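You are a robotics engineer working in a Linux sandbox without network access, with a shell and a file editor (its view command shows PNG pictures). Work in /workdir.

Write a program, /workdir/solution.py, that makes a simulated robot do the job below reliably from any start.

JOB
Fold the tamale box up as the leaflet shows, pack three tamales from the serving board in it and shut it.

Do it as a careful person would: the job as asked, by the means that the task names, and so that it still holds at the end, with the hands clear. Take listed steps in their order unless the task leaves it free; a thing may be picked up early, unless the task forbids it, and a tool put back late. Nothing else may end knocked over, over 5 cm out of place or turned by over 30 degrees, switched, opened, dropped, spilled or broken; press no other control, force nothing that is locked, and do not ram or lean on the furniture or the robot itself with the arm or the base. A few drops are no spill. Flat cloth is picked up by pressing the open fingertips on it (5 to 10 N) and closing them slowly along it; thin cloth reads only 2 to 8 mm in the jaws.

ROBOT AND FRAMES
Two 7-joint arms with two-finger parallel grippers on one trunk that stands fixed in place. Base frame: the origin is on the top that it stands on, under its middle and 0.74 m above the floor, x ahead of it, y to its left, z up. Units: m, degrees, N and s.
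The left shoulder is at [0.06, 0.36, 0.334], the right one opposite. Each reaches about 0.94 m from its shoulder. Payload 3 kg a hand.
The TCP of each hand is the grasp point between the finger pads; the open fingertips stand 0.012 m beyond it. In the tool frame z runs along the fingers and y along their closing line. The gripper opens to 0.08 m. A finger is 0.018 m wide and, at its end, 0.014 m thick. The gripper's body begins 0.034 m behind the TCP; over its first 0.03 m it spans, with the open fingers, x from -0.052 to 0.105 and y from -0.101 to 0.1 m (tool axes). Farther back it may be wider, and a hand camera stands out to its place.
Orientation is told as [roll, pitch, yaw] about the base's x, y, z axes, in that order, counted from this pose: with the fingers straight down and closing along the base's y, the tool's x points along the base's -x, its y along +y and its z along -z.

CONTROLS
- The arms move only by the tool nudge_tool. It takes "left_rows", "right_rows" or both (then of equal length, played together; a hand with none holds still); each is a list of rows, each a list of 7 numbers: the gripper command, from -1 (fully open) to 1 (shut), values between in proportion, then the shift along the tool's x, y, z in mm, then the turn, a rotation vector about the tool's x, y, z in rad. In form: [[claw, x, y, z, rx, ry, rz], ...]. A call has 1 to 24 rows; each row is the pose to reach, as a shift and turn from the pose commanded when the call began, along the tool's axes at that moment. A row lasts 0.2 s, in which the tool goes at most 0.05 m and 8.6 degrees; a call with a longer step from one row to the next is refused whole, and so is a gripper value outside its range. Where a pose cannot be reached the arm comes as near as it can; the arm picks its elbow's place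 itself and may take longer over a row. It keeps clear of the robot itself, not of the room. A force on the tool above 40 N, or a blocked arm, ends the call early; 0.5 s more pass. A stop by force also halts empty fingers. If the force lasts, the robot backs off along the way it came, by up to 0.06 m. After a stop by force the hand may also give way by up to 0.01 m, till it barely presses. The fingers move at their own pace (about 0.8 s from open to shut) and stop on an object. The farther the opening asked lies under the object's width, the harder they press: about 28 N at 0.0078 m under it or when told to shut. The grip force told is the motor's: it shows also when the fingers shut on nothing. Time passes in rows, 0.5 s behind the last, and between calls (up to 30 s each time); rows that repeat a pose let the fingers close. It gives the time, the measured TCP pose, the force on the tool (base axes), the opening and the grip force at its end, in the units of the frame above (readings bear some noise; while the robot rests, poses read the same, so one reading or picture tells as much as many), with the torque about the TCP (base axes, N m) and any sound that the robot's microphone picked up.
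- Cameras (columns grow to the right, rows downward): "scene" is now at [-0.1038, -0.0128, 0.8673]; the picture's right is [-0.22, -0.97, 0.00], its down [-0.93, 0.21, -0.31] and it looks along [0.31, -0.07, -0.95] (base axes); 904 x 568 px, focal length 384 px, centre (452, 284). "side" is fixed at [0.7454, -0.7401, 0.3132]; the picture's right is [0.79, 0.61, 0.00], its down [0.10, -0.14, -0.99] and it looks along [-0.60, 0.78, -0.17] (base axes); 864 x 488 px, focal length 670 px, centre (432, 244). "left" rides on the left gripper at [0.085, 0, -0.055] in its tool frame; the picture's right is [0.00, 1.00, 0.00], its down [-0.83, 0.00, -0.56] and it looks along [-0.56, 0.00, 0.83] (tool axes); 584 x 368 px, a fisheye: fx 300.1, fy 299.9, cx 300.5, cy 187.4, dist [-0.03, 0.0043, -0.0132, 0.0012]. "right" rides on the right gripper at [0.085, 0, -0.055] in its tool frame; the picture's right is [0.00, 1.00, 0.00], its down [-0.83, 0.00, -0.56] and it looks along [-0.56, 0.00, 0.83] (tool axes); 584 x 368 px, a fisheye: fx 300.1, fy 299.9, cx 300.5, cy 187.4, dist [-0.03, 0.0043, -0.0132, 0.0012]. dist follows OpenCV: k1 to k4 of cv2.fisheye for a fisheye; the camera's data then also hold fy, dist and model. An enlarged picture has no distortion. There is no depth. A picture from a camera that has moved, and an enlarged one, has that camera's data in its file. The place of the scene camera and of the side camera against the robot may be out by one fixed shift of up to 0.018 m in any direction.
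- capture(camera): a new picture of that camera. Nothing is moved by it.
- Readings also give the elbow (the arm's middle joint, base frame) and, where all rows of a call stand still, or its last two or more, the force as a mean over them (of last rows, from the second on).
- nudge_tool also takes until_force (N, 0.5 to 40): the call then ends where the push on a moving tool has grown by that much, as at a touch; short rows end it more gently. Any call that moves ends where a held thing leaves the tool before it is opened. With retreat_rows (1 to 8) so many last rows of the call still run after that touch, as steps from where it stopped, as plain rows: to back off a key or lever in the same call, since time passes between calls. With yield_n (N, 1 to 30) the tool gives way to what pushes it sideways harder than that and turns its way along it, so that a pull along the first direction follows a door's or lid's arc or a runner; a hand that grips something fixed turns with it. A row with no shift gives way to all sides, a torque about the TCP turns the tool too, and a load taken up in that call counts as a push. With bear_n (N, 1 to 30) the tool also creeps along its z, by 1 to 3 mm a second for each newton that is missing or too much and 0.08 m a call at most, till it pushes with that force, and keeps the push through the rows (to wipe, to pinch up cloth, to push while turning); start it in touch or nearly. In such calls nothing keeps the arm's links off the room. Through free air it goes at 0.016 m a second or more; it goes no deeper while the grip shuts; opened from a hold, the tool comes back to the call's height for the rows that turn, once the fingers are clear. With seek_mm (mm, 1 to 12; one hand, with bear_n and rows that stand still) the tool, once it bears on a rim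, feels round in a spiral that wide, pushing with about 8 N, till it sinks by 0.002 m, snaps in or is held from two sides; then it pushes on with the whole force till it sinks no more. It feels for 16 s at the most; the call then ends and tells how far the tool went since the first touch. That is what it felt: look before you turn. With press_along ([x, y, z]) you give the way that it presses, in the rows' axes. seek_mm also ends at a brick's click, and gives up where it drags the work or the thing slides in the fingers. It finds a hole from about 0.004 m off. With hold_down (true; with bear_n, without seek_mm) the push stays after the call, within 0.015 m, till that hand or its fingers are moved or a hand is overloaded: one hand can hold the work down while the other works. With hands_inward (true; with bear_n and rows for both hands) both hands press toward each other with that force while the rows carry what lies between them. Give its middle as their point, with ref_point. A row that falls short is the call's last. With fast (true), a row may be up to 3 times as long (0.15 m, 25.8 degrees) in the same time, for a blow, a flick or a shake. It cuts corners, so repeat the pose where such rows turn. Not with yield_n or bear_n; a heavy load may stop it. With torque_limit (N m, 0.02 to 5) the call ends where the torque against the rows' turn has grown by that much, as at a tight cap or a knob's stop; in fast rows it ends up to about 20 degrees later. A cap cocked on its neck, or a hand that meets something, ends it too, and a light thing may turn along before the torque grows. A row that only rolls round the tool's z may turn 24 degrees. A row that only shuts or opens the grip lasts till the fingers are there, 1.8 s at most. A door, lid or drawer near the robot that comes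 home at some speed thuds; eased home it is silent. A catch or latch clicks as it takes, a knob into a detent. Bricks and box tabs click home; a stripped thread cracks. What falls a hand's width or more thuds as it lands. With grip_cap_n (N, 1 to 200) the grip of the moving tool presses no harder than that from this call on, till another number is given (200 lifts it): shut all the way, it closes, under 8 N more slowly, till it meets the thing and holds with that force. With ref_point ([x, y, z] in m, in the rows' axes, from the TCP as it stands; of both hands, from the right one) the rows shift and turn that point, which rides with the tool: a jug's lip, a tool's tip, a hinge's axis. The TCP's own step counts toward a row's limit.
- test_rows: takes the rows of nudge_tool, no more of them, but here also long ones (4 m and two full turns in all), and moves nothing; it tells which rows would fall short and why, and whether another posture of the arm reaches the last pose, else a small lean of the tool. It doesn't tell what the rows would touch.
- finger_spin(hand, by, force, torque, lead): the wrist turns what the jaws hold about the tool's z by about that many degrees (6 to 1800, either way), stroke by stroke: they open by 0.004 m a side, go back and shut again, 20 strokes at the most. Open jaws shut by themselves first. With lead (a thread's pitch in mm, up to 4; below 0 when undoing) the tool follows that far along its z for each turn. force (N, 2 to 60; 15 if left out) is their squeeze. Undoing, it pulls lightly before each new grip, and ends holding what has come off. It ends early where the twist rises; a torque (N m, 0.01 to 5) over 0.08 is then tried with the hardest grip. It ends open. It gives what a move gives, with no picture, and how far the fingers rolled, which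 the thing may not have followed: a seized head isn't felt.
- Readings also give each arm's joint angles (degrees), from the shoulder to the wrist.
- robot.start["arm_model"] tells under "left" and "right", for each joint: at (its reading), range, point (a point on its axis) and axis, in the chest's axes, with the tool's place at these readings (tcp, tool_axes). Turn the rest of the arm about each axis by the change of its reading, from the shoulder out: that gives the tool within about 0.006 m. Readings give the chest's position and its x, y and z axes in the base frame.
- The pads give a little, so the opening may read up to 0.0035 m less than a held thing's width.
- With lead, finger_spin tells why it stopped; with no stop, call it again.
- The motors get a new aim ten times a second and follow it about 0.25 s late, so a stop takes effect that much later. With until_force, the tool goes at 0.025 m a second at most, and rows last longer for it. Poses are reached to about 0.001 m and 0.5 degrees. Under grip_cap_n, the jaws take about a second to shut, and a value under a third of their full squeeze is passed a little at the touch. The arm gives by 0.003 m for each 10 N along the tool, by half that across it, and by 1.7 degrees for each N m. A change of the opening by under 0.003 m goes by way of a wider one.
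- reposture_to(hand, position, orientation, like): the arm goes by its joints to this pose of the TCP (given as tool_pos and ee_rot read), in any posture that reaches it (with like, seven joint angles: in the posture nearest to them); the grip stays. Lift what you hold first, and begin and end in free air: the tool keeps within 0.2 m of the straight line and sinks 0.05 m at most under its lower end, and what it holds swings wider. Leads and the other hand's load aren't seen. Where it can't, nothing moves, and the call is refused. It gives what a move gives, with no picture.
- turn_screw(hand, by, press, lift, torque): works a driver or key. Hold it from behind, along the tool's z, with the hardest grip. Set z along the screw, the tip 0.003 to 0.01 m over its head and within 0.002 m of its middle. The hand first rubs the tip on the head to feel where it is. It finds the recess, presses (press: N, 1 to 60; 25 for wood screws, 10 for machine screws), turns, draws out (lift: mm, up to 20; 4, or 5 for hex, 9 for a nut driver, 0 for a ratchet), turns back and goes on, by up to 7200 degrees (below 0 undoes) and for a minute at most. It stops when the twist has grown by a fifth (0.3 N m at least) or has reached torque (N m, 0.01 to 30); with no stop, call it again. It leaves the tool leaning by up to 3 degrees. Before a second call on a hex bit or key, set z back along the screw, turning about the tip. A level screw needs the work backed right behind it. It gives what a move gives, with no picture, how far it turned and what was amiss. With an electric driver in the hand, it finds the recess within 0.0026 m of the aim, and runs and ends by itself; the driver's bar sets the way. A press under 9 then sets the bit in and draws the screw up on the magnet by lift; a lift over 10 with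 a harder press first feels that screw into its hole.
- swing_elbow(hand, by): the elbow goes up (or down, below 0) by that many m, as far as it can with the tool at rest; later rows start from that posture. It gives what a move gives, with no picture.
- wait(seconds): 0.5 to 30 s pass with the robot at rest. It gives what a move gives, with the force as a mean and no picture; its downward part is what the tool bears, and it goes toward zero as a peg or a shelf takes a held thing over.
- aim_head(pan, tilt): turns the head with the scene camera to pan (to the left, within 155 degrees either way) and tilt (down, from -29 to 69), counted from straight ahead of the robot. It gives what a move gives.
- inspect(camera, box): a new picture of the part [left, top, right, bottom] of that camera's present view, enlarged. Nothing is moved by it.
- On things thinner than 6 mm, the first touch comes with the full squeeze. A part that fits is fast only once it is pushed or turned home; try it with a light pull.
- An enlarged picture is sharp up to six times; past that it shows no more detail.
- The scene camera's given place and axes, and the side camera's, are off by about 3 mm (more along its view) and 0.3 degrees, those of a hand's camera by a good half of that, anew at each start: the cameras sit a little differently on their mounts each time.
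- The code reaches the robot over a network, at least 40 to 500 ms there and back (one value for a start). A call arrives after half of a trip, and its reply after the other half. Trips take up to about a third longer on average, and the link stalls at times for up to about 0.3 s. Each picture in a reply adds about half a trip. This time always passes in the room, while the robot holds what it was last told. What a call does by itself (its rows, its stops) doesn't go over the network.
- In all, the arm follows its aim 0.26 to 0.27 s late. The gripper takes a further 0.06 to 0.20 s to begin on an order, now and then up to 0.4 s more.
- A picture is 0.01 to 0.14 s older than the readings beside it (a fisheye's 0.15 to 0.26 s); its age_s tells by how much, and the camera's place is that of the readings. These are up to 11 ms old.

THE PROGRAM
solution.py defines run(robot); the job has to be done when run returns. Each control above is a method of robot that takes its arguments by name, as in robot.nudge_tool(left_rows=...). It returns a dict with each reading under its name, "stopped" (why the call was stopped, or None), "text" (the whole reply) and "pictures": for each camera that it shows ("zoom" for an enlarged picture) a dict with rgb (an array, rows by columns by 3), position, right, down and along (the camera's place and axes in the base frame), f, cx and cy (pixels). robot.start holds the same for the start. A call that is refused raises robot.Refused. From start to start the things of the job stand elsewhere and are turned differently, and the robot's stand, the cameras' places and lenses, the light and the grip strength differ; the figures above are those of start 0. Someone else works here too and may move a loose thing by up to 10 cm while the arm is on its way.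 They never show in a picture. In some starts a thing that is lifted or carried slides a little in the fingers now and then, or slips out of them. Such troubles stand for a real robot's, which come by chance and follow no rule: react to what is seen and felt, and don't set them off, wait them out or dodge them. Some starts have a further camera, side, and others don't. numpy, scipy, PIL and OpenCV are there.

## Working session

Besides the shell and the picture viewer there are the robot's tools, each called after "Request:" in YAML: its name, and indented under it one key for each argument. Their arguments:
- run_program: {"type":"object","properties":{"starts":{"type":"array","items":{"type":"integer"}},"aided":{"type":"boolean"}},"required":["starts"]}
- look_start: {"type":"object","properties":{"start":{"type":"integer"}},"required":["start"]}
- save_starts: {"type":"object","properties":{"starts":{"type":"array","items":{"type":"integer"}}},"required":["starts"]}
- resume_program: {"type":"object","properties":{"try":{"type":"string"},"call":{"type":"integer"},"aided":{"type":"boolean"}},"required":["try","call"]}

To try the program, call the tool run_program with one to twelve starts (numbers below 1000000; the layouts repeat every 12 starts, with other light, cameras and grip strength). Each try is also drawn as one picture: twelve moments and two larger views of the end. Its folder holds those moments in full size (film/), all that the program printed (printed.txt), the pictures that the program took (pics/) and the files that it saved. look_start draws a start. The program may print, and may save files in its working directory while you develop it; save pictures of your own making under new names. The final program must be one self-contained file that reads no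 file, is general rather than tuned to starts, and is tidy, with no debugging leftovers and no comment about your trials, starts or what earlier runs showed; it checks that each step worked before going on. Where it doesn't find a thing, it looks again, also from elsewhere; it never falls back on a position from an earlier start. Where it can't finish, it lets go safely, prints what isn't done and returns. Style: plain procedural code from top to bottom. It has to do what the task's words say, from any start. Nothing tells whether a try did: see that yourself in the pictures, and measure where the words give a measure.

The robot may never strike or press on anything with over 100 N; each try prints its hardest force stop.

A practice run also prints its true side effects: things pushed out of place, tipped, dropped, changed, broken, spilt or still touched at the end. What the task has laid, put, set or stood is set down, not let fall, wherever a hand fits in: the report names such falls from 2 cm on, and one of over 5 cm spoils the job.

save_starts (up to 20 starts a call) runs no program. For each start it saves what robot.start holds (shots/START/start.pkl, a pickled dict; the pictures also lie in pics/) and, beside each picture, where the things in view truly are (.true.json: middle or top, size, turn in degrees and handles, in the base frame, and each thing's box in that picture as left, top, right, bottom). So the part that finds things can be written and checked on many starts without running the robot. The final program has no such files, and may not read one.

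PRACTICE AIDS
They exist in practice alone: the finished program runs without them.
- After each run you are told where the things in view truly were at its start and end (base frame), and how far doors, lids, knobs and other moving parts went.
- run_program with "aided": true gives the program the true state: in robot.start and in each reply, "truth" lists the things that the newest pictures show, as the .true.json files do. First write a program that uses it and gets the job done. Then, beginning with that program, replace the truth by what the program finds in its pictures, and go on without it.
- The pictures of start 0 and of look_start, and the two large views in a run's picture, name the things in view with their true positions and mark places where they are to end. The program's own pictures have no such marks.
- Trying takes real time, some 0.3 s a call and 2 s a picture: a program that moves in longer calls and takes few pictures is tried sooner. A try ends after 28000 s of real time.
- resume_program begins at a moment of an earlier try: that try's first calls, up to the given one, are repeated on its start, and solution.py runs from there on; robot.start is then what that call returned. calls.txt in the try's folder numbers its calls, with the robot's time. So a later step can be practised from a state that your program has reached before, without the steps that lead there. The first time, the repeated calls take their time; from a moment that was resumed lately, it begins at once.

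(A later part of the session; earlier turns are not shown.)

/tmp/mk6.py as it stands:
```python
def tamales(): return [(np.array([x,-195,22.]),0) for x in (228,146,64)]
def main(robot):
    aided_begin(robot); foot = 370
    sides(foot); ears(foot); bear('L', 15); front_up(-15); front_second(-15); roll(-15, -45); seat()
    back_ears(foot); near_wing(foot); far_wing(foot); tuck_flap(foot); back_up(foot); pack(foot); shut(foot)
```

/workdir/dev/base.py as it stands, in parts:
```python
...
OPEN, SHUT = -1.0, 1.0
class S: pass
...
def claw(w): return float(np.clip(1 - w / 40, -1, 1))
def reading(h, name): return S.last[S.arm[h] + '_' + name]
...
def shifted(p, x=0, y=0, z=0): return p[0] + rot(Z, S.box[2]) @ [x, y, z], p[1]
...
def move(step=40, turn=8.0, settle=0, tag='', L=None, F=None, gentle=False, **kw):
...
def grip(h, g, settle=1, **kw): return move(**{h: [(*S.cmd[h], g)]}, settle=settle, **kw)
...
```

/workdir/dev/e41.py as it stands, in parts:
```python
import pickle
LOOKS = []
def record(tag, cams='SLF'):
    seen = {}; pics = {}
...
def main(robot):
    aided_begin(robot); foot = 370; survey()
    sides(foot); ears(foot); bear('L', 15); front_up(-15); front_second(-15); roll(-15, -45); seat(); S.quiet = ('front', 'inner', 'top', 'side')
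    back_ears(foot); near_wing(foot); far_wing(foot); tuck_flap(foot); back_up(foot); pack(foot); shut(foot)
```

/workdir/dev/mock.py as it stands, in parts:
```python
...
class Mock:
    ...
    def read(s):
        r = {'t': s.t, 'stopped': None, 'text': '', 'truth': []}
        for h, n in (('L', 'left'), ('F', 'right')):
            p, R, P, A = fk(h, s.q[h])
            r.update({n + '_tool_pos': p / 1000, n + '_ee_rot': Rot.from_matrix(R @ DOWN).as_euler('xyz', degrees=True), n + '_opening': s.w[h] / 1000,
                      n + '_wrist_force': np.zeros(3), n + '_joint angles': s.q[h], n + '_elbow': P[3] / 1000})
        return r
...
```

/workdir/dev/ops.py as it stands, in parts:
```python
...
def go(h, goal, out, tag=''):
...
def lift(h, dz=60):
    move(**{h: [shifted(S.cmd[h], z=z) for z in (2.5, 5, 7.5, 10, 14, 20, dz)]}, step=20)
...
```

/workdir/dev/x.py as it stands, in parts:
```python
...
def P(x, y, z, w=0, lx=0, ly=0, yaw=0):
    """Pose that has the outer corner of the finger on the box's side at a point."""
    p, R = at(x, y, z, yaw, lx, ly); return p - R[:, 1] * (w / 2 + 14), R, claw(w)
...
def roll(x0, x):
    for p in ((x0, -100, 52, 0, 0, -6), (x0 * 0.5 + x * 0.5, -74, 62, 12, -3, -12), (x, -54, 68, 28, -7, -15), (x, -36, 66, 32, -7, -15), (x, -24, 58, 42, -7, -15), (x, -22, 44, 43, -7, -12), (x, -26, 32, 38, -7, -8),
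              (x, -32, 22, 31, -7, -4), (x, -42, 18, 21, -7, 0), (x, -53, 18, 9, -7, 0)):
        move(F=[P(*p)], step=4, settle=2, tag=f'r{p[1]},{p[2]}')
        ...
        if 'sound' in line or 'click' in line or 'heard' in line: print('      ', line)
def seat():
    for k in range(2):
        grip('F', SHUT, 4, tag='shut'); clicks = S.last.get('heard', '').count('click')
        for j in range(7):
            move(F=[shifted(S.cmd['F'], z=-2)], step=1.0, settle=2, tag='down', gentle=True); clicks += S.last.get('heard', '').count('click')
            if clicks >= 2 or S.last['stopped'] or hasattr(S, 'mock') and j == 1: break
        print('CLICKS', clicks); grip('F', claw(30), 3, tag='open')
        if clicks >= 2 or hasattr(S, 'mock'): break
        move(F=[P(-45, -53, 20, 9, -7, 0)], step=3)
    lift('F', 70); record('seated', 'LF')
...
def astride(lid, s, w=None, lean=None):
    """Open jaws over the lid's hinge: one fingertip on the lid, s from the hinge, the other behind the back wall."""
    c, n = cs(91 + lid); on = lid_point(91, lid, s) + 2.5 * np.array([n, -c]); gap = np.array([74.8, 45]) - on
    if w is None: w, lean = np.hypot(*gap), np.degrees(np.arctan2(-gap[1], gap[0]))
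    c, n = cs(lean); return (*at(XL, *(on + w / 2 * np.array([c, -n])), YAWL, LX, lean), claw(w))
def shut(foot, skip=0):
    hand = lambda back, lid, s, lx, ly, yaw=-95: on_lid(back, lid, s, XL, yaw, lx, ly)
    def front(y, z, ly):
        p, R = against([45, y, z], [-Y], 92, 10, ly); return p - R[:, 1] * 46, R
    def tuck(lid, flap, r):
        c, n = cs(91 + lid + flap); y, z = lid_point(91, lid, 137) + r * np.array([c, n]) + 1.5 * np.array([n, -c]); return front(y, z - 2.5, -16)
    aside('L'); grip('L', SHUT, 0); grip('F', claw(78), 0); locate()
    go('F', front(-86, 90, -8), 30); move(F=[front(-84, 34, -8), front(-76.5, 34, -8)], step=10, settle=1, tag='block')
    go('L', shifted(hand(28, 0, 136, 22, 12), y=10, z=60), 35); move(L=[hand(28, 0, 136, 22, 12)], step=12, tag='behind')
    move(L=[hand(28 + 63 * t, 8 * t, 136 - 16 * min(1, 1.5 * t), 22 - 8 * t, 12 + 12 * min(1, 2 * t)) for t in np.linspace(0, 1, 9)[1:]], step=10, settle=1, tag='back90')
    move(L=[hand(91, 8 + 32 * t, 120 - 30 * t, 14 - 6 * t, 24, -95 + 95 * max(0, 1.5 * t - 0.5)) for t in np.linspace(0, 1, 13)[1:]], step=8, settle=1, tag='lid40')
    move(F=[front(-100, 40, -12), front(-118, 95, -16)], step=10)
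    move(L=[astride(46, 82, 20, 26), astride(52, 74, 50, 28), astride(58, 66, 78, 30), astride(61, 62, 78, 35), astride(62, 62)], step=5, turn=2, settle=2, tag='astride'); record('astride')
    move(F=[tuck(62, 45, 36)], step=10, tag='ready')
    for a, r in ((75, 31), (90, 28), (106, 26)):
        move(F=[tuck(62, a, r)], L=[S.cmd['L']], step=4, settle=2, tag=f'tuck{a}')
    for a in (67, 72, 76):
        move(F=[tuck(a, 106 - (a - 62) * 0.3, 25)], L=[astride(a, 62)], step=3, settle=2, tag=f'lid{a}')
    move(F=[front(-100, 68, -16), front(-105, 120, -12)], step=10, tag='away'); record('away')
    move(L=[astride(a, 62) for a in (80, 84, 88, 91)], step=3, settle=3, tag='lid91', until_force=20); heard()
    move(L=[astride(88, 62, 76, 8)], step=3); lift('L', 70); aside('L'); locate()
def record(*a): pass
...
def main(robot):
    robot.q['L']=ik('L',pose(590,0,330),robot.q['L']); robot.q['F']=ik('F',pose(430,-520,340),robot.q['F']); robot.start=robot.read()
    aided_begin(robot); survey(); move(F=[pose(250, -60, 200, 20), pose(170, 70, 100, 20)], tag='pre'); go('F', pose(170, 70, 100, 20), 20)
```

```bash
cd /workdir; python3 - <<'E'
s=open('dev/s3.py').read()
s=s.replace("(x, -42, 18, 21, -7, 0), (x, -53, 18, 9, -7, 0))","(x, -42, 21.5, 21, -7, 0))")
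s=s[:s.index("def seat")]+'''def seat(x=-45):
    clicks = 0
    for k in range(4):
        move(F=[P(x, -42, 22, 21, -7), P(x, -48, 24 + k, 15, -7), P(x, -53, 24.5 + k, 9, -7)], step=2, settle=1, gentle=True)
        grip('F', SHUT, 3, tag='shut', gentle=True); w = 1000 * reading('F', 'opening'); print('OPENING', w)
        if w < 10.8 or hasattr(S, 'mock'):
            grip('F', claw(6), 3, tag='light', gentle=True); print('OPENING', reading('F', 'opening'), reading('F', 'grasp_force'))
            move(F=[(*P(x, -53, 3, 9, -7)[:2], claw(6))], step=1.5, settle=2, tag='down', until_force=30); clicks += S.last.get('heard', '').count('click')
        print('CLICKS', clicks)
        move(F=[(*P(x, -53, 20, 9, -7)[:2], claw(20)), P(x, -38, 22, 28, -7)], step=4, tag='open', gentle=True); clicks += S.last.get('heard', '').count('click')
        if clicks >= 2 or hasattr(S, 'mock'): break
    lift('F', 70); record('seated', 'LF')
'''
open('dev/s3.py','w').write(s)
s=open('dev/s6.py').read()
a=s.index("    go('F', front(-86, 90"); b=s.index("    move(F=[tuck(62, 45, 36)]")
s=s[:a]+'''    go('F', front(-86, 90, -8), 30); move(F=[front(-84, 20, -8), front(-76.5, 20, -8)], step=10, settle=1, tag='block')
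    go('L', shifted(hand(28, 0, 136, 22, 12), y=10, z=60), 35); move(L=[hand(28, 0, 136, 22, 12)], step=12, tag='behind')
    move(L=[hand(28 + 63 * t, 8 * t, 136 - 16 * min(1, 1.5 * t), 22 - 8 * t, 12 + 12 * min(1, 2 * t)) for t in np.linspace(0, 1, 9)[1:]], step=10, settle=1, tag='back90')
    move(L=[hand(91, 8 + 40 * t, 120 - 28 * t, 14 - 6 * t, 24, -95 + 95 * max(0, 1.5 * t - 0.5)) for t in np.linspace(0, 1, 13)[1:]], step=8, settle=1, tag='lid48')
    move(F=[front(-104, 24, -10), front(-120, 60, -12), front(-118, 95, -16)], step=10, tag='unblock')
    move(L=[hand(91, a, s, 8, 24, 0) for a, s in ((53, 86), (58, 80), (62, 75))], step=5, settle=1, tag='lid62')
    move(L=[astride(62, 68, 20, 26), astride(62, 66, 50, 28), astride(62, 64, 78, 30), astride(62, 62, 78, 35), astride(62, 62)], step=5, turn=2, settle=2, tag='astride'); record('astride')
'''+s[b:]
open('dev/s6.py','w').write(s)
s=open('dev/e41.py').read()
s=s.replace("LOOKS = []\n","""LOOKS = []; LOG = []; say = print
def print(*a):
    LOG.append(' '.join(map(str, a))); open('log.txt', 'a').write(LOG[-1] + '\\n')
def run(robot):
    try: main(robot)
    except Abort: print('ABORTED'); record('abort')
    except robot.Refused as e: print('REFUSED', e)
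    finally: say('\\n'.join(l[:200] for l in LOG[-4 if 'ABORTED' in LOG else -1:]))
""")
open('dev/e41.py','w').write(s)
E
cat dev/s[1-6].py /tmp/mk6.py > dev/x.py; sed -i 's/^def tamales(): return \[(np/def record(*a): pass\n&/; s/sides(foot); ears/robot.q={"L":np.array([-106,39,136,152,-17,71,27.]),"F":np.array([46,9,28,148,-10,24,63.])}; begin(robot,1); S.last=robot.read(); S.cmd={h:measured(h) for h in "LF"}; S.box=np.array([139,133,6.]); sides(foot); ears/' dev/x.py; python3 dev/mock.py x 370 | tail -8 | cut -c1-200;  cat dev/base.py dev/ops.py dev/s[1-6].py dev/e41.py > solution.py
```

```text
4.440892098500626e-18
lift     t=258 F[233,55,102] q[6,20,56,145,-37,29,77] !! arms=21(hand/hand)
round    t=263 F[260,-39,62] q[5,16,43,156,-43,16,73] !! arms=19(hand/hand)
r-54,68  t=272 F[206,39,72] q[53,18,2,149,-80,-7,118] !! Flim=1(j7)
r-36,66  t=275 F[202,54,70] q[51,19,5,147,-76,-5,116] !! Flim=1(j7)
r-24,58  t=277 F[200,61,60] q[57,21,0,144,-81,-7,122] !! Flim=-3(j7)
r-22,44  t=279 F[199,62,48] q[53,23,6,145,-74,-2,115] !! Flim=-1(j7)
OPENING 0.0
Traceback (most recent call last):
  File "/workdir/dev/mock.py", line 106, in <module>
    main(Mock(float(sys.argv[2]) if len(sys.argv) > 2 else 350))
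    ~~~~^^^^^^^^^^^^^^^^^^^^^^^^^^^^^^^^^^^^^^^^^^^^^^^^^^^^^^^^
  File "<string>", line 209, in main
  File "<string>", line 82, in seat
  File "<string>", line 11, in reading
KeyError: 'right_grasp_force'
```

```bash
cd /workdir; sed -i "s/n + '_wrist_force': np.zeros(3),/n + '_wrist_force': np.zeros(3), n + '_grasp_force': 0,/" dev/mock.py; OMP_NUM_THREADS=1 python3 dev/mock.py x 370 | tail -8 | cut -c1-200
```

```text
[('[-11.7 -153.5 22.0]', 0), ('[-93.6 -156.4 22.0]', 0), ('[-175.6 -159.2 22.0]', 0)]
   wander [-41. -10. -86.]
   wander [52.  6.  7.]
         t=705 L[274,222,159] q[-109,40,118,171,-21,51,-57] !! Llim=3(j4)
behind   t=707 L[273,212,99] q[-89,26,100,171,-16,34,-64] !! Llim=3(j4)
back90   t=714 L[265,26,186] q[-67,30,111,164,-3,21,-46] !! Llim=2(j4)
unblock  t=722 F[333,-173,99] q[-73,34,81,165,-45,23,-37] !! Fself=50(strip/l2)
   wander [-69. -17. -93.]
```

Request:
run_program:
  starts: [12,13,14,15,16,17,18,20,21,22,23,31]
  aided: true

```text
start 12: the program ran to its end; ended at 802 s after 401 calls; force stops 0; side effects: none; picture: runs/082_start12/film.png
truly, at the start (base frame, m): tamale box middle [0.153, 0.098, 0.002], turned -8.0 degrees; tamale middle [0.072, -0.195, 0.022], turned 5.0 degrees; tamale box inside top [0.153, 0.1, 0.003], turned -8.0 degrees; tamale middle [0.154, -0.195, 0.022], turned 0.0 degrees; tamale middle [0.236, -0.195, 0.022], turned -5.0 degrees; serving board middle [0.154, -0.195, 0.006], turned 90.0 degrees
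truly, at the end (base frame, m): tamale box middle [0.248, -0.058, 0.002], turned -4.0 degrees; tamale middle [0.3, -0.06, 0.013], turned -4.0 degrees; tamale box inside top [0.248, -0.056, 0.003], turned -4.0 degrees; tamale middle [0.194, -0.052, 0.013], turned -3.0 degrees; tamale middle [0.247, -0.054, 0.013], turned -4.0 degrees; tamale box right front ear middle [0.301, -0.132, 0.028], turned to 89.6 degrees (shut 90.0, open 0.0); tamale box wall top middle [0.243, -0.129, 0.055], turned to 80.8 degrees (shut 90.0, open 0.0); tamale box lid flap middle [0.244, -0.12, 0.033], turned to 87.6 degrees (shut 90.0, open 0.0); tamale box front wall middle [0.243, -0.132, 0.028], turned to 89.5 degrees (shut 90.0, open 0.0); tamale box inner wall middle [0.243, -0.125, 0.029], turned to 98.3 degrees (shut 90.0, open 0.0); tamale box right lid wing middle [0.328, -0.059, 0.035], turned to 94.0 degrees (shut 90.0, open 0.0); tamale box right side middle [0.334, -0.063, 0.028], turned to 89.3 degrees (shut 90.0, open 0.0); tamale box lid middle [0.248, -0.051, 0.055], turned to 92.1 degrees (shut 90.0, open 0.0); tamale box right back ear middle [0.309, 0.01, 0.028], turned to 89.4 degrees (shut 90.0, open 0.0); serving board middle [0.153, -0.199, 0.006], turned 88.0 degrees; tamale box back wall middle [0.252, 0.017, 0.028], turned to 87.6 degrees (shut 90.0, open 0.0)
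truly, parts that move: tamale box right lid wing turns from 90 (shut) to 0 (open) degrees: 0 at the start, 0 to 172 on the way, 94 at the end; tamale box right back ear turns from 90 (shut) to 0 (open) degrees: 0 at the start, 0 to 172 on the way, 89.4 at the end; tamale box lid flap turns from 90 (shut) to 0 (open) degrees: 0 at the start, 0 to 124.5 on the way, 87.6 at the end; tamale box right front ear turns from 90 (shut) to 0 (open) degrees: -0 at the start, -0 to 129.5 on the way, 89.6 at the end; tamale box inner wall turns from 90 (shut) to 0 (open) degrees: -0 at the start, -6.8 to 101.1 on the way, 98.3 at the end; tamale box wall top turns from 90 (shut) to 0 (open) degrees: -0 at the start, -0 to 97.8 on the way, 80.8 at the end; tamale box front wall turns from 90 (shut) to 0 (open) degrees: -0 at the start, -2.3 to 90.6 on the way, 89.5 at the end; tamale box right side turns from 90 (shut) to 0 (open) degrees: -0 at the start, -0 to 114.4 on the way, 89.3 at the end
LOCATE back=88 lid=92 lidflap=88 Fbe=89 Fwg=94 box=[248.0 -58.0 -4.0]

start 13: the program ran to its end; ended at 414 s after 205 calls; force stops 7, the hardest at 47 N; side effects: tamale box left side is still touched; picture: runs/082_start13/film.png
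truly, at the start (base frame, m): tamale box middle [0.12, -0.138, 0.002], turned -177.0 degrees; tamale middle [0.228, 0.195, 0.022], turned -175.0 degrees; tamale box inside top [0.12, -0.14, 0.003], turned -177.0 degrees; tamale middle [0.064, 0.195, 0.022], turned 175.0 degrees; tamale middle [0.146, 0.195, 0.022], turned -180.0 degrees; box leaflet middle [0.461, -0.203, 0.133], turned -90.0 degrees; door lever middle [0.772, 0.612, 0.281], turned to -0.0 degrees (shut 0.0, open 40.0)
truly, at the end (base frame, m): tamale box middle [0.177, 0.02, 0.002], turned -177.0 degrees; tamale middle [0.227, 0.196, 0.022], turned -176.0 degrees; tamale box inside top [0.177, 0.018, 0.003], turned -177.0 degrees; tamale middle [0.064, 0.195, 0.022], turned 175.0 degrees; tamale middle [0.143, 0.196, 0.022], turned 177.0 degrees; tamale box left front ear middle [0.23, 0.093, 0.028], turned to 89.6 degrees (shut 90.0, open 0.0); tamale box left side middle [0.263, 0.024, 0.028], turned to 90.2 degrees (shut 90.0, open 0.0); tamale box wall top middle [0.173, 0.091, 0.055], turned to 85.7 degrees (shut 90.0, open 0.0); tamale box inner wall middle [0.173, 0.087, 0.029], turned to 93.5 degrees (shut 90.0, open 0.0); tamale box front wall middle [0.173, 0.094, 0.029], turned to 89.5 degrees (shut 90.0, open 0.0); tamale box right front ear middle [0.116, 0.087, 0.029], turned to 89.6 degrees (shut 90.0, open 0.0); tamale box left back ear middle [0.264, -0.076, 0.028], turned to 8.0 degrees (shut 90.0, open 0.0); serving board middle [0.146, 0.195, 0.006], turned -90.0 degrees; tamale box back wall middle [0.182, -0.081, 0.002], turned to -0.0 degrees (shut 90.0, open 0.0); tamale box right side middle [0.09, 0.015, 0.029], turned to 89.0 degrees (shut 90.0, open 0.0); tamale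 box right back ear middle [0.114, -0.076, 0.029], turned to 42.1 degrees (shut 90.0, open 0.0)
truly, parts that move: door lever turns from 0 (shut) to 40 (open) degrees: -0 at the start, -0 to -0 on the way, -0 at the end; tamale box left lid wing turns from 90 (shut) to 0 (open) degrees: 0 at the start, 0 to 0.6 on the way, 0.6 at the end; tamale box left back ear turns from 90 (shut) to 0 (open) degrees: 0 at the start, -0.1 to 8 on the way, 8 at the end; tamale box left front ear turns from 90 (shut) to 0 (open) degrees: -0 at the start, -0 to 129.7 on the way, 89.6 at the end; tamale box inner wall turns from 90 (shut) to 0 (open) degrees: -0 at the start, -6.8 to 107.6 on the way, 93.5 at the end; tamale box wall top turns from 90 (shut) to 0 (open) degrees: -0 at the start, -0 to 97.6 on the way, 85.7 at the end; tamale box front wall turns from 90 (shut) to 0 (open) degrees: -0 at the start, -4.1 to 90.8 on the way, 89.5 at the end; tamale box left side turns from 90 (shut) to 0 (open) degrees: -0 at the start, -0 to 115.2 on the way, 90.2 at the end
carry t=414 F=[87.1 -43.9 37.5] e=[0.0 0.0 0.0] f=[-0.1 -0.1 41.2] q4,5=156,-86 in row 6 (left hand): the force on the tool passed its limit at 47 N (the readings | Fbe=8 Nbe=42 box=[177.0 -20.0 -3.0]
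    L q [-103, 41, 133, 152, -19, 71, 29] elbow [83, 532, 605]
    F q [-32, 40, 66, 156, -86, 32, 25] elbow [294, -416, 550]
ABORTED

start 14: the program ran to its end; ended at 792 s after 390 calls; force stops 2, the hardest at 43 N; side effects: none; picture: runs/082_start14/film.png
truly, at the start (base frame, m): tamale box middle [0.138, -0.144, 0.002], turned 171.0 degrees; tamale middle [0.178, 0.195, 0.022], turned -175.0 degrees; tamale box inside top [0.137, -0.145, 0.003], turned 171.0 degrees; tamale middle [0.014, 0.195, 0.022], turned 175.0 degrees; tamale middle [0.096, 0.195, 0.022], turned -180.0 degrees; door lever middle [0.722, 0.612, 0.281], turned to -0.0 degrees (shut 0.0, open 40.0); box leaflet middle [0.411, -0.19, 0.133], turned -90.0 degrees; tamale box left front ear middle [0.265, -0.063, 0.002], turned to -0.0 degrees (shut 90.0, open 0.0)
truly, at the end (base frame, m): tamale box middle [0.248, 0.068, 0.002], turned -173.0 degrees; tamale middle [0.302, 0.072, 0.013], turned -172.0 degrees; tamale box inside top [0.248, 0.066, 0.003], turned -173.0 degrees; tamale middle [0.194, 0.06, 0.013], turned -173.0 degrees; tamale middle [0.249, 0.065, 0.013], turned -173.0 degrees; tamale box left front ear middle [0.296, 0.145, 0.029], turned to 89.6 degrees (shut 90.0, open 0.0); tamale box wall top middle [0.239, 0.138, 0.055], turned to 85.6 degrees (shut 90.0, open 0.0); tamale box left side middle [0.334, 0.079, 0.028], turned to 89.0 degrees (shut 90.0, open 0.0); tamale box front wall middle [0.239, 0.142, 0.028], turned to 89.5 degrees (shut 90.0, open 0.0); tamale box inner wall middle [0.239, 0.134, 0.029], turned to 93.6 degrees (shut 90.0, open 0.0); tamale box left lid wing middle [0.338, 0.001, 0.111], turned to 93.9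 degrees (shut 90.0, open 0.0); tamale box right front ear middle [0.182, 0.131, 0.029], turned to 89.6 degrees (shut 90.0, open 0.0); tamale box left back ear middle [0.314, 0.004, 0.029], turned to 88.9 degrees (shut 90.0, open 0.0); tamale box lid flap middle [0.257, 0.0, 0.188], turned to 59.3 degrees (shut 90.0, open 0.0); tamale box lid middle [0.261, -0.03, 0.111], turned to 47.5 degrees (shut 90.0, open 0.0); tamale box right side middle [0.162, 0.057, 0.028], turned to 89.0 degrees (shut 90.0, open 0.0)
truly, parts that move: door lever turns from 0 (shut) to 40 (open) degrees: -0 at the start, -0 to -0 on the way, -0 at the end; tamale box left front ear turns from 90 (shut) to 0 (open) degrees: -0 at the start, -0 to 128 on the way, 89.6 at the end; tamale box left lid wing turns from 90 (shut) to 0 (open) degrees: 0 at the start, 0 to 172 on the way, 93.9 at the end; tamale box left back ear turns from 90 (shut) to 0 (open) degrees: 0 at the start, 0 to 171.4 on the way, 88.9 at the end; tamale box inner wall turns from 90 (shut) to 0 (open) degrees: -0 at the start, -6.7 to 108 on the way, 93.6 at the end; tamale box wall top turns from 90 (shut) to 0 (open) degrees: -0 at the start, -0.3 to 97.9 on the way, 85.6 at the end; tamale box front wall turns from 90 (shut) to 0 (open) degrees: -0 at the start, -4.8 to 91.2 on the way, 89.5 at the end; tamale box left side turns from 90 (shut) to 0 (open) degrees: -0 at the start, -0 to 115.1 on the way, 89 at the end
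LOCATE Fbe=89 Fwg=94 lid=48 lidflap=59 box=[248.0 -68.0 -7.0]

start 15: the program ran to its end; ended at 44 s after 26 calls; force stops 0; side effects: tamale box is still touched; tamale box front is still touched; picture: runs/082_start15/film.png
truly, at the start (base frame, m): tamale box middle [0.214, -0.113, 0.002], turned 176.0 degrees; tamale middle [0.146, 0.195, 0.022], turned -180.0 degrees; tamale box inside top [0.214, -0.115, 0.003], turned 176.0 degrees; tamale middle [0.064, 0.195, 0.022], turned 175.0 degrees; tamale middle [0.228, 0.195, 0.022], turned -175.0 degrees; box leaflet middle [0.483, -0.201, 0.133], turned -86.0 degrees; door lever middle [0.772, 0.612, 0.281], turned to -0.0 degrees (shut 0.0, open 40.0); tamale box left side middle [0.327, -0.121, 0.002], turned to -0.0 degrees (shut 90.0, open 0.0); tamale box left front ear middle [0.334, -0.021, 0.002], turned to -0.0 degrees (shut 90.0, open 0.0); tamale box left back ear middle [0.321, -0.22, 0.002], turned to 0.0 degrees (shut 90.0, open 0.0)
truly, at the end (base frame, m): tamale box middle [0.178, -0.112, 0.002], turned 175.0 degrees; tamale middle [0.146, 0.195, 0.022], turned -180.0 degrees; tamale box inside top [0.178, -0.114, 0.003], turned 175.0 degrees; tamale middle [0.064, 0.195, 0.022], turned 175.0 degrees; tamale middle [0.228, 0.195, 0.022], turned -175.0 degrees; tamale box right side middle [0.066, -0.103, 0.002], turned to 0.1 degrees (shut 90.0, open 0.0); tamale box front wall middle [0.187, -0.012, 0.002], turned to -0.0 degrees (shut 90.0, open 0.0); tamale box right front ear middle [0.074, -0.003, 0.002], turned to 0.1 degrees (shut 90.0, open 0.0); tamale box wall top middle [0.189, 0.018, 0.002], turned to 0.1 degrees (shut 90.0, open 0.0); tamale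 box inner wall middle [0.192, 0.047, 0.002], turned to 0.0 degrees (shut 90.0, open 0.0); tamale box back wall middle [0.17, -0.213, 0.002], turned to 0.0 degrees (shut 90.0, open 0.0); tamale box right back ear middle [0.058, -0.203, 0.002], turned to 0.0 degrees (shut 90.0, open 0.0); tamale box left side middle [0.291, -0.122, 0.002], turned to 0.0 degrees (shut 90.0, open 0.0); tamale box left front ear middle [0.299, -0.022, 0.002], turned to 0.0 degrees (shut 90.0, open 0.0); tamale box left back ear middle [0.283, -0.221, 0.002], turned to 0.1 degrees (shut 90.0, open 0.0); box leaflet middle [0.483, -0.201, 0.133], turned -86.0 degrees
truly, parts that move: door lever turns from 0 (shut) to 40 (open) degrees: -0 at the start, -0 to -0 on the way, -0 at the end; tamale box left side turns from 90 (shut) to 0 (open) degrees: -0 at the start, -0 to -0 on the way, 0 at the end; tamale box left front ear turns from 90 (shut) to 0 (open) degrees: -0 at the start, -0 to -0 on the way, 0 at the end; tamale box left back ear turns from 90 (shut) to 0 (open) degrees: 0 at the start, 0 to 0.1 on the way, 0.1 at the end; tamale box left lid wing turns from 90 (shut) to 0 (open) degrees: 0 at the start, 0 to 0 on the way, 0 at the end; tamale box lid flap turns from 90 (shut) to 0 (open) degrees: 0 at the start, 0 to 0 on the way, 0 at the end; tamale box lid turns from 90 (shut) to 0 (open) degrees: 0 at the start, 0 to 0 on the way, -0 at the end; tamale box inner wall turns from 90 (shut) to 0 (open) degrees: -0 at the start, -0 to -0 on the way, 0 at the end
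slide t=43 F=[-90.4 -39.1 3.1] e=[0.0 0.0 0.0] f=[2.7 -1.8 9.9] q4,5=141,-64  | box=[178.0 112.0 5.0]
    L q [-102, 40, 132, 151, -19, 72, 29] elbow [79, 530, 609]
    F q [30, 34, 39, 141, -64, 23, 104] elbow [230, -197, 561]
ABORTED

start 16: the program ran to its end; ended at 846 s after 375 calls; force stops 2, the hardest at 40 N; side effects: none; picture: runs/082_start16/film.png
truly, at the start (base frame, m): tamale box middle [0.163, -0.103, 0.002], turned 171.0 degrees; tamale middle [0.064, 0.195, 0.022], turned 175.0 degrees; tamale box inside top [0.162, -0.105, 0.003], turned 171.0 degrees; tamale middle [0.228, 0.195, 0.022], turned -175.0 degrees; tamale middle [0.146, 0.195, 0.022], turned -180.0 degrees; box leaflet middle [0.442, -0.232, 0.133], turned -108.0 degrees; tamale box left front ear middle [0.289, -0.021, 0.002], turned to -0.0 degrees (shut 90.0, open 0.0); door lever middle [0.772, 0.612, 0.281], turned to -0.0 degrees (shut 0.0, open 40.0); tamale box left side middle [0.274, -0.12, 0.002], turned to -0.0 degrees (shut 90.0, open 0.0); tamale box inner wall middle [0.187, 0.055, 0.002], turned to -0.0 degrees (shut 90.0, open 0.0); tamale box wall top middle [0.182, 0.026, 0.002], turned to -0.0 degrees (shut 90.0, open 0.0); tamale box left back ear middle [0.259, -0.219, 0.002], turned to 0.0 degrees (shut 90.0, open 0.0); tamale box front wall middle [0.178, -0.004, 0.002], turned to -0.0 degrees (shut 90.0, open 0.0)
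truly, at the end (base frame, m): tamale box middle [0.251, 0.056, 0.002], turned -174.0 degrees; tamale middle [0.226, 0.201, 0.022], turned -174.0 degrees; tamale box inside top [0.251, 0.054, 0.003], turned -174.0 degrees; tamale middle [0.2, 0.049, 0.013], turned -174.0 degrees; tamale middle [0.253, 0.054, 0.013], turned -174.0 degrees; tamale box left front ear middle [0.301, 0.132, 0.028], turned to 89.6 degrees (shut 90.0, open 0.0); tamale box wall top middle [0.244, 0.127, 0.055], turned to 85.6 degrees (shut 90.0, open 0.0); tamale box lid flap middle [0.245, 0.118, 0.032], turned to 87.4 degrees (shut 90.0, open 0.0); tamale box front wall middle [0.243, 0.13, 0.028], turned to 89.5 degrees (shut 90.0, open 0.0); tamale box inner wall middle [0.244, 0.123, 0.029], turned to 93.6 degrees (shut 90.0, open 0.0); tamale box left lid wing middle [0.331, 0.06, 0.034], turned to 95.6 degrees (shut 90.0, open 0.0); tamale box left side middle [0.337, 0.065, 0.028], turned to 89.3 degrees (shut 90.0, open 0.0); tamale box lid middle [0.252, 0.049, 0.054], turned to 92.4 degrees (shut 90.0, open 0.0); tamale box right front ear middle [0.187, 0.121, 0.028], turned to 89.6 degrees (shut 90.0, open 0.0); tamale box left back ear middle [0.315, -0.009, 0.028], turned to 89.5 degrees (shut 90.0, open 0.0); tamale box back wall middle [0.258, -0.019, 0.028], turned to 87.6 degrees (shut 90.0, open 0.0)
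truly, parts that move: tamale box left front ear turns from 90 (shut) to 0 (open) degrees: -0 at the start, -0 to 128.5 on the way, 89.6 at the end; door lever turns from 0 (shut) to 40 (open) degrees: -0 at the start, -0 to -0 on the way, -0 at the end; tamale box left side turns from 90 (shut) to 0 (open) degrees: -0 at the start, -0 to 114.7 on the way, 89.3 at the end; tamale box inner wall turns from 90 (shut) to 0 (open) degrees: -0 at the start, -6.9 to 109.2 on the way, 93.6 at the end; tamale box wall top turns from 90 (shut) to 0 (open) degrees: -0 at the start, -0 to 98 on the way, 85.6 at the end; tamale box left back ear turns from 90 (shut) to 0 (open) degrees: 0 at the start, -0.1 to 170.6 on the way, 89.5 at the end; tamale box front wall turns from 90 (shut) to 0 (open) degrees: -0 at the start, -2.9 to 90.5 on the way, 89.5 at the end; tamale box left lid wing turns from 90 (shut) to 0 (open) degrees: 0 at the start, 0 to 172 on the way, 95.6 at the end
LOCATE back=88 Fbe=90 Fwg=96 lid=92 lidflap=87 box=[251.0 -56.0 -6.0]

start 17: the program ran to its end; ended at 180 s after 97 calls; force stops 2, the hardest at 40 N; side effects: tamale box left side is still touched; picture: runs/082_start17/film.png
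truly, at the start (base frame, m): tamale box middle [0.189, -0.141, 0.002], turned -176.0 degrees; tamale middle [0.146, 0.195, 0.022], turned -180.0 degrees; tamale box inside top [0.189, -0.143, 0.003], turned -176.0 degrees; tamale middle [0.064, 0.195, 0.022], turned 175.0 degrees; tamale middle [0.228, 0.195, 0.022], turned -175.0 degrees; box leaflet middle [0.451, -0.234, 0.133], turned -87.0 degrees; tamale box left side middle [0.302, -0.133, 0.002], turned to -0.0 degrees (shut 90.0, open 0.0); door lever middle [0.772, 0.612, 0.281], turned to -0.0 degrees (shut 0.0, open 40.0); tamale box left back ear middle [0.309, -0.233, 0.002], turned to 0.0 degrees (shut 90.0, open 0.0); tamale box left front ear middle [0.294, -0.033, 0.002], turned to -0.0 degrees (shut 90.0, open 0.0); tamale box left lid wing middle [0.305, -0.333, 0.002], turned to 0.0 degrees (shut 90.0, open 0.0); tamale box back wall middle [0.196, -0.242, 0.002], turned to -0.0 degrees (shut 90.0, open 0.0); tamale box front wall middle [0.181, -0.04, 0.002], turned to -0.0 degrees (shut 90.0, open 0.0); tamale box wall top middle [0.179, -0.011, 0.002], turned to -0.0 degrees (shut 90.0, open 0.0); tamale box inner wall middle [0.177, 0.019, 0.002], turned to -0.0 degrees (shut 90.0, open 0.0); tamale box lid middle [0.203, -0.337, 0.002], turned to 0.0 degrees (shut 90.0, open 0.0)
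truly, at the end (base frame, m): tamale box middle [0.17, -0.116, 0.002], turned 174.0 degrees; tamale middle [0.146, 0.195, 0.022], turned -180.0 degrees; tamale box inside top [0.17, -0.118, 0.003], turned 174.0 degrees; tamale middle [0.064, 0.195, 0.022], turned 175.0 degrees; tamale middle [0.228, 0.195, 0.022], turned -175.0 degrees; tamale box left side middle [0.244, -0.124, 0.025], turned to 116.1 degrees (shut 90.0, open 0.0); tamale box left front ear middle [0.255, -0.025, 0.025], turned to 0.0 degrees (shut 90.0, open 0.0); tamale box front wall middle [0.181, -0.016, 0.002], turned to 0.3 degrees (shut 90.0, open 0.0); tamale box wall top middle [0.184, 0.014, 0.002], turned to 0.1 degrees (shut 90.0, open 0.0); tamale box inner wall middle [0.187, 0.043, 0.002], turned to 0.0 degrees (shut 90.0, open 0.0); tamale box left back ear middle [0.234, -0.224, 0.025], turned to 0.1 degrees (shut 90.0, open 0.0); tamale box back wall middle [0.159, -0.216, 0.002], turned to -0.0 degrees (shut 90.0, open 0.0); tamale box right side middle [0.058, -0.104, 0.002], turned to 0.3 degrees (shut 90.0, open 0.0); tamale box right front ear middle [0.068, -0.005, 0.002], turned to 0.1 degrees (shut 90.0, open 0.0); tamale box right back ear middle [0.047, -0.203, 0.002], turned to 0.1 degrees (shut 90.0, open 0.0); tamale box left lid wing middle [0.25, -0.325, 0.002], turned to 0.1 degrees (shut 90.0, open 0.0)
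truly, parts that move: tamale box left side turns from 90 (shut) to 0 (open) degrees: -0 at the start, -0 to 116.1 on the way, 116.1 at the end; door lever turns from 0 (shut) to 40 (open) degrees: -0 at the start, -0 to -0 on the way, -0 at the end; tamale box left back ear turns from 90 (shut) to 0 (open) degrees: 0 at the start, 0 to 0.1 on the way, 0.1 at the end; tamale box left front ear turns from 90 (shut) to 0 (open) degrees: -0 at the start, -0 to -0 on the way, 0 at the end; tamale box left lid wing turns from 90 (shut) to 0 (open) degrees: 0 at the start, 0 to 0.1 on the way, 0.1 at the end; tamale box back wall turns from 90 (shut) to 0 (open) degrees: -0 at the start, -0 to 0.1 on the way, -0 at the end; tamale box front wall turns from 90 (shut) to 0 (open) degrees: -0 at the start, -0 to 0.4 on the way, 0.3 at the end; tamale box wall top turns from 90 (shut) to 0 (open) degrees: -0 at the start, -0 to 0.1 on the way, 0.1 at the end
lean t=179 L=[81.2 -45.0 13.2] e=[0.0 0.0 0.0] f=[0.2 1.3 7.1] q4,5=156,-103 in row 9 (right hand): the force on the tool passed its limit at 40 N (the reading | Fs=116 box=[170.0 116.0 6.0]
    L q [8, 23, 45, 156, -103, 39, 66] elbow [226, 280, 600]
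    F q [-107, 38, 124, 161, -30, 58, 17] elbow [76, -533, 608]
ABORTED

start 18: the program ran to its end; ended at 506 s after 246 calls; force stops 1, the hardest at 40 N; side effects: tamale box lid is still touched; picture: runs/082_start18/film.png
truly, at the start (base frame, m): tamale box middle [0.209, -0.141, 0.002], turned -174.0 degrees; tamale middle [0.228, 0.195, 0.022], turned -175.0 degrees; tamale box inside top [0.209, -0.143, 0.003], turned -174.0 degrees; tamale middle [0.064, 0.195, 0.022], turned 175.0 degrees; tamale middle [0.146, 0.195, 0.022], turned -180.0 degrees; box leaflet middle [0.459, -0.215, 0.133], turned -83.0 degrees; door lever middle [0.772, 0.612, 0.281], turned to -0.0 degrees (shut 0.0, open 40.0); tamale box left back ear middle [0.332, -0.228, 0.002], turned to 0.0 degrees (shut 90.0, open 0.0); tamale box left lid wing middle [0.331, -0.329, 0.002], turned to 0.0 degrees (shut 90.0, open 0.0); tamale box left side middle [0.321, -0.129, 0.002], turned to -0.0 degrees (shut 90.0, open 0.0); tamale box left front ear middle [0.31, -0.03, 0.002], turned to -0.0 degrees (shut 90.0, open 0.0)
truly, at the end (base frame, m): tamale box middle [0.166, 0.035, 0.002], turned -173.0 degrees; tamale middle [0.228, 0.195, 0.022], turned -175.0 degrees; tamale box inside top [0.167, 0.034, 0.003], turned -173.0 degrees; tamale middle [0.064, 0.195, 0.022], turned 175.0 degrees; tamale middle [0.146, 0.195, 0.022], turned -180.0 degrees; tamale box left lid wing middle [0.292, -0.15, 0.002], turned to 0.7 degrees (shut 90.0, open 0.0); tamale box lid middle [0.19, -0.159, 0.002], turned to 0.0 degrees (shut 90.0, open 0.0); tamale box right lid wing middle [0.089, -0.175, 0.002], turned to 0.7 degrees (shut 90.0, open 0.0);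 tamale box lid flap middle [0.201, -0.25, 0.002], turned to 0.1 degrees (shut 90.0, open 0.0); tamale box back wall middle [0.179, -0.065, 0.002], turned to -0.0 degrees (shut 90.0, open 0.0); tamale box left back ear middle [0.239, -0.026, 0.034], turned to 91.2 degrees (shut 90.0, open 0.0); tamale box right back ear middle [0.113, -0.043, 0.033], turned to 89.3 degrees (shut 90.0, open 0.0); tamale box left side middle [0.259, 0.047, 0.027], turned to 75.9 degrees (shut 90.0, open 0.0); tamale box right side middle [0.076, 0.024, 0.028], turned to 79.7 degrees (shut 90.0, open 0.0); box leaflet middle [0.487, -0.213, 0.133], turned -83.0 degrees; tamale box left front ear middle [0.222, 0.119, 0.034], turned to 79.7 degrees (shut 90.0, open 0.0)
truly, parts that move: door lever turns from 0 (shut) to 40 (open) degrees: -0 at the start, -0 to -0 on the way, -0 at the end; tamale box left back ear turns from 90 (shut) to 0 (open) degrees: 0 at the start, 0 to 172 on the way, 91.2 at the end; tamale box left lid wing turns from 90 (shut) to 0 (open) degrees: 0 at the start, 0 to 0.8 on the way, 0.7 at the end; tamale box left side turns from 90 (shut) to 0 (open) degrees: -0 at the start, -0 to 115.1 on the way, 75.9 at the end; tamale box left front ear turns from 90 (shut) to 0 (open) degrees: -0 at the start, -0 to 130.6 on the way, 79.7 at the end; tamale box lid flap turns from 90 (shut) to 0 (open) degrees: 0 at the start, 0 to 0.1 on the way, 0.1 at the end; tamale box lid turns from 90 (shut) to 0 (open) degrees: 0 at the start, -1.3 to 0.1 on the way, 0 at the end; tamale box inner wall turns from 90 (shut) to 0 (open) degrees: -0 at the start, -6.9 to 108.1 on the way, 55.8 at the end
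   SHORT  [('left ', 'row 11 (row 11: the arm would meet the other arm; short by 0.003 m and 0.0 degrees)')]
    L q [-24, 32, 55, 156, -55, 42, 26] elbow [279, 381, 575]
    F q [31, 44, 59, 122, -54, 48, 43] elbow [238, -167, 531]
ABORTED

start 20: the program ran to its end; ended at 168 s after 91 calls; force stops 1, the hardest at 49 N; side effects: tamale box left side is still touched; picture: runs/082_start20/film.png
truly, at the start (base frame, m): tamale box middle [0.192, -0.109, 0.002], turned -172.0 degrees; tamale middle [0.228, 0.195, 0.022], turned -175.0 degrees; tamale box inside top [0.192, -0.111, 0.003], turned -172.0 degrees; tamale middle [0.146, 0.195, 0.022], turned -180.0 degrees; tamale middle [0.064, 0.195, 0.022], turned 175.0 degrees; box leaflet middle [0.49, -0.182, 0.133], turned -80.0 degrees; door lever middle [0.772, 0.612, 0.281], turned to -0.0 degrees (shut 0.0, open 40.0)
truly, at the end (base frame, m): tamale box middle [0.146, -0.113, 0.002], turned 175.0 degrees; tamale middle [0.228, 0.195, 0.022], turned -175.0 degrees; tamale box inside top [0.146, -0.115, 0.003], turned 175.0 degrees; tamale middle [0.146, 0.195, 0.022], turned -180.0 degrees; tamale middle [0.064, 0.195, 0.022], turned 175.0 degrees; tamale box left side middle [0.242, -0.122, 0.026], turned to 67.7 degrees (shut 90.0, open 0.0); tamale box left front ear middle [0.251, -0.022, 0.026], turned to 0.0 degrees (shut 90.0, open 0.0); tamale box front wall middle [0.155, -0.013, 0.002], turned to 0.2 degrees (shut 90.0, open 0.0); tamale box wall top middle [0.157, 0.017, 0.002], turned to 0.1 degrees (shut 90.0, open 0.0); tamale box left back ear middle [0.233, -0.221, 0.026], turned to 0.0 degrees (shut 90.0, open 0.0); tamale box inner wall middle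 [0.16, 0.046, 0.002], turned to -0.0 degrees (shut 90.0, open 0.0); tamale box back wall middle [0.137, -0.214, 0.002], turned to 0.0 degrees (shut 90.0, open 0.0); tamale box right side middle [0.033, -0.103, 0.002], turned to 0.1 degrees (shut 90.0, open 0.0); tamale box right front ear middle [0.042, -0.004, 0.002], turned to 0.0 degrees (shut 90.0, open 0.0); tamale box left lid wing middle [0.23, -0.321, 0.002], turned to 0.1 degrees (shut 90.0, open 0.0); box leaflet middle [0.49, -0.182, 0.133], turned -80.0 degrees
truly, parts that move: door lever turns from 0 (shut) to 40 (open) degrees: -0 at the start, -0 to -0 on the way, -0 at the end; tamale box left lid wing turns from 90 (shut) to 0 (open) degrees: 0 at the start, 0 to 0.1 on the way, 0.1 at the end; tamale box lid flap turns from 90 (shut) to 0 (open) degrees: 0 at the start, 0 to 0 on the way, 0 at the end; tamale box left back ear turns from 90 (shut) to 0 (open) degrees: 0 at the start, 0 to 0.1 on the way, 0 at the end; tamale box lid turns from 90 (shut) to 0 (open) degrees: 0 at the start, 0 to 0 on the way, -0 at the end; tamale box left front ear turns from 90 (shut) to 0 (open) degrees: -0 at the start, -0 to -0 on the way, 0 at the end; tamale box inner wall turns from 90 (shut) to 0 (open) degrees: -0 at the start, -0 to -0 on the way, -0 at the end; tamale box wall top turns from 90 (shut) to 0 (open) degrees: -0 at the start, -0 to 0.1 on the way, 0.1 at the end
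lean t=166 L=[82.2 -45.6 31.1] e=[0.0 0.0 0.0] f=[2.1 2.7 13.1] q4,5=157,-93 in row 6 (right hand): the force on the tool passed its limit at 49 N (the reading | Fs=67 box=[146.0 113.0 5.0]
    L q [0, 18, 46, 157, -93, 24, 51] elbow [215, 296, 613]
    F q [-107, 38, 124, 161, -30, 58, 17] elbow [79, -535, 608]
ABORTED

start 21: the program ran to its end; ended at 755 s after 386 calls; force stops 1, the hardest at 40 N; side effects: none; picture: runs/082_start21/film.png
truly, at the start (base frame, m): tamale box middle [0.168, -0.154, 0.002], turned 154.0 degrees; tamale middle [0.064, 0.195, 0.022], turned 175.0 degrees; tamale box inside top [0.167, -0.156, 0.003], turned 154.0 degrees; tamale middle [0.228, 0.195, 0.022], turned -175.0 degrees; tamale middle [0.146, 0.195, 0.022], turned -180.0 degrees; box leaflet middle [0.446, -0.17, 0.133], turned -90.0 degrees; door lever middle [0.772, 0.612, 0.281], turned to -0.0 degrees (shut 0.0, open 40.0); tamale box left front ear middle [0.313, -0.113, 0.002], turned to -0.0 degrees (shut 90.0, open 0.0)
truly, at the end (base frame, m): tamale box middle [0.248, 0.065, 0.002], turned -174.0 degrees; tamale middle [0.304, 0.069, 0.013], turned -173.0 degrees; tamale box inside top [0.248, 0.063, 0.003], turned -174.0 degrees; tamale middle [0.191, 0.056, 0.013], turned -174.0 degrees; tamale middle [0.247, 0.062, 0.013], turned -174.0 degrees; tamale box left front ear middle [0.297, 0.142, 0.029], turned to 89.6 degrees (shut 90.0, open 0.0); tamale box wall top middle [0.24, 0.135, 0.055], turned to 87.8 degrees (shut 90.0, open 0.0); tamale box left side middle [0.334, 0.074, 0.028], turned to 89.0 degrees (shut 90.0, open 0.0); tamale box front wall middle [0.24, 0.139, 0.028], turned to 89.5 degrees (shut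 90.0, open 0.0); tamale box inner wall middle [0.24, 0.132, 0.029], turned to 91.4 degrees (shut 90.0, open 0.0); tamale box left lid wing middle [0.336, -0.003, 0.111], turned to 93.2 degrees (shut 90.0, open 0.0); tamale box right front ear middle [0.183, 0.129, 0.029], turned to 89.6 degrees (shut 90.0, open 0.0); tamale box left back ear middle [0.313, 0.0, 0.029], turned to 89.0 degrees (shut 90.0, open 0.0); tamale box lid flap middle [0.255, -0.001, 0.187], turned to 59.8 degrees (shut 90.0, open 0.0); tamale box lid middle [0.258, -0.032, 0.111], turned to 48.1 degrees (shut 90.0, open 0.0); tamale box right side middle [0.161, 0.055, 0.028], turned to 89.1 degrees (shut 90.0, open 0.0)
truly, parts that move: door lever turns from 0 (shut) to 40 (open) degrees: -0 at the start, -0 to -0 on the way, -0 at the end; tamale box left front ear turns from 90 (shut) to 0 (open) degrees: -0 at the start, -0 to 128.8 on the way, 89.6 at the end; tamale box left back ear turns from 90 (shut) to 0 (open) degrees: 0 at the start, 0 to 171.9 on the way, 89 at the end; tamale box left side turns from 90 (shut) to 0 (open) degrees: -0 at the start, -0 to 114.3 on the way, 89 at the end; tamale box inner wall turns from 90 (shut) to 0 (open) degrees: -0 at the start, -6.7 to 108.4 on the way, 91.4 at the end; tamale box wall top turns from 90 (shut) to 0 (open) degrees: -0 at the start, -0 to 98 on the way, 87.8 at the end; tamale box front wall turns from 90 (shut) to 0 (open) degrees: -0 at the start, -3.5 to 90.6 on the way, 89.5 at the end; tamale box right front ear turns from 90 (shut) to 0 (open) degrees: -0 at the start, -31.7 to 121.1 on the way, 89.6 at the end
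LOCATE Fbe=89 Fwg=93 lid=48 lidflap=60 box=[248.0 -65.0 -6.0]

start 22: the program ran to its end; ended at 89 s after 49 calls; force stops 1, the hardest at 40 N; side effects: tamale box is still touched; picture: runs/082_start22/film.png
truly, at the start (base frame, m): tamale box middle [0.199, 0.117, 0.002], turned 9.0 degrees; tamale middle [0.072, -0.195, 0.022], turned 5.0 degrees; tamale box inside top [0.198, 0.118, 0.003], turned 9.0 degrees; tamale middle [0.154, -0.195, 0.022], turned 0.0 degrees; tamale middle [0.236, -0.195, 0.022], turned -5.0 degrees; tamale box right front ear middle [0.326, 0.035, 0.002], turned to -0.0 degrees (shut 90.0, open 0.0); tamale box right side middle [0.311, 0.134, 0.002], turned to -0.0 degrees (shut 90.0, open 0.0); tamale box right back ear middle [0.295, 0.233, 0.002], turned to 0.0 degrees (shut 90.0, open 0.0)
truly, at the end (base frame, m): tamale box middle [0.167, 0.115, 0.002], turned 8.0 degrees; tamale middle [0.072, -0.195, 0.022], turned 5.0 degrees; tamale box inside top [0.166, 0.117, 0.003], turned 8.0 degrees; tamale middle [0.154, -0.195, 0.022], turned 0.0 degrees; tamale middle [0.236, -0.195, 0.022], turned -5.0 degrees; tamale box left side middle [0.055, 0.099, 0.002], turned to 0.1 degrees (shut 90.0, open 0.0); tamale box front wall middle [0.181, 0.015, 0.002], turned to 0.0 degrees (shut 90.0, open 0.0); tamale box left front ear middle [0.069, 0.0, 0.002], turned to 0.0 degrees (shut 90.0, open 0.0); tamale box back wall middle [0.153, 0.215, 0.002], turned to 0.0 degrees (shut 90.0, open 0.0); tamale box left back ear middle [0.041, 0.198, 0.002], turned to 0.1 degrees (shut 90.0, open 0.0); tamale box wall top middle [0.185, -0.014, 0.002], turned to 0.1 degrees (shut 90.0, open 0.0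); tamale box right side middle [0.272, 0.13, 0.019], turned to 41.8 degrees (shut 90.0, open 0.0); tamale box inner wall middle [0.189, -0.043, 0.002], turned to 0.0 degrees (shut 90.0, open 0.0); green tortilla cloth middle [0.115, 0.014, -0.147]; tamale box right front ear middle [0.286, 0.031, 0.019], turned to 0.0 degrees (shut 90.0, open 0.0); tamale box right back ear middle [0.258, 0.229, 0.019], turned to 0.0 degrees (shut 90.0, open 0.0)
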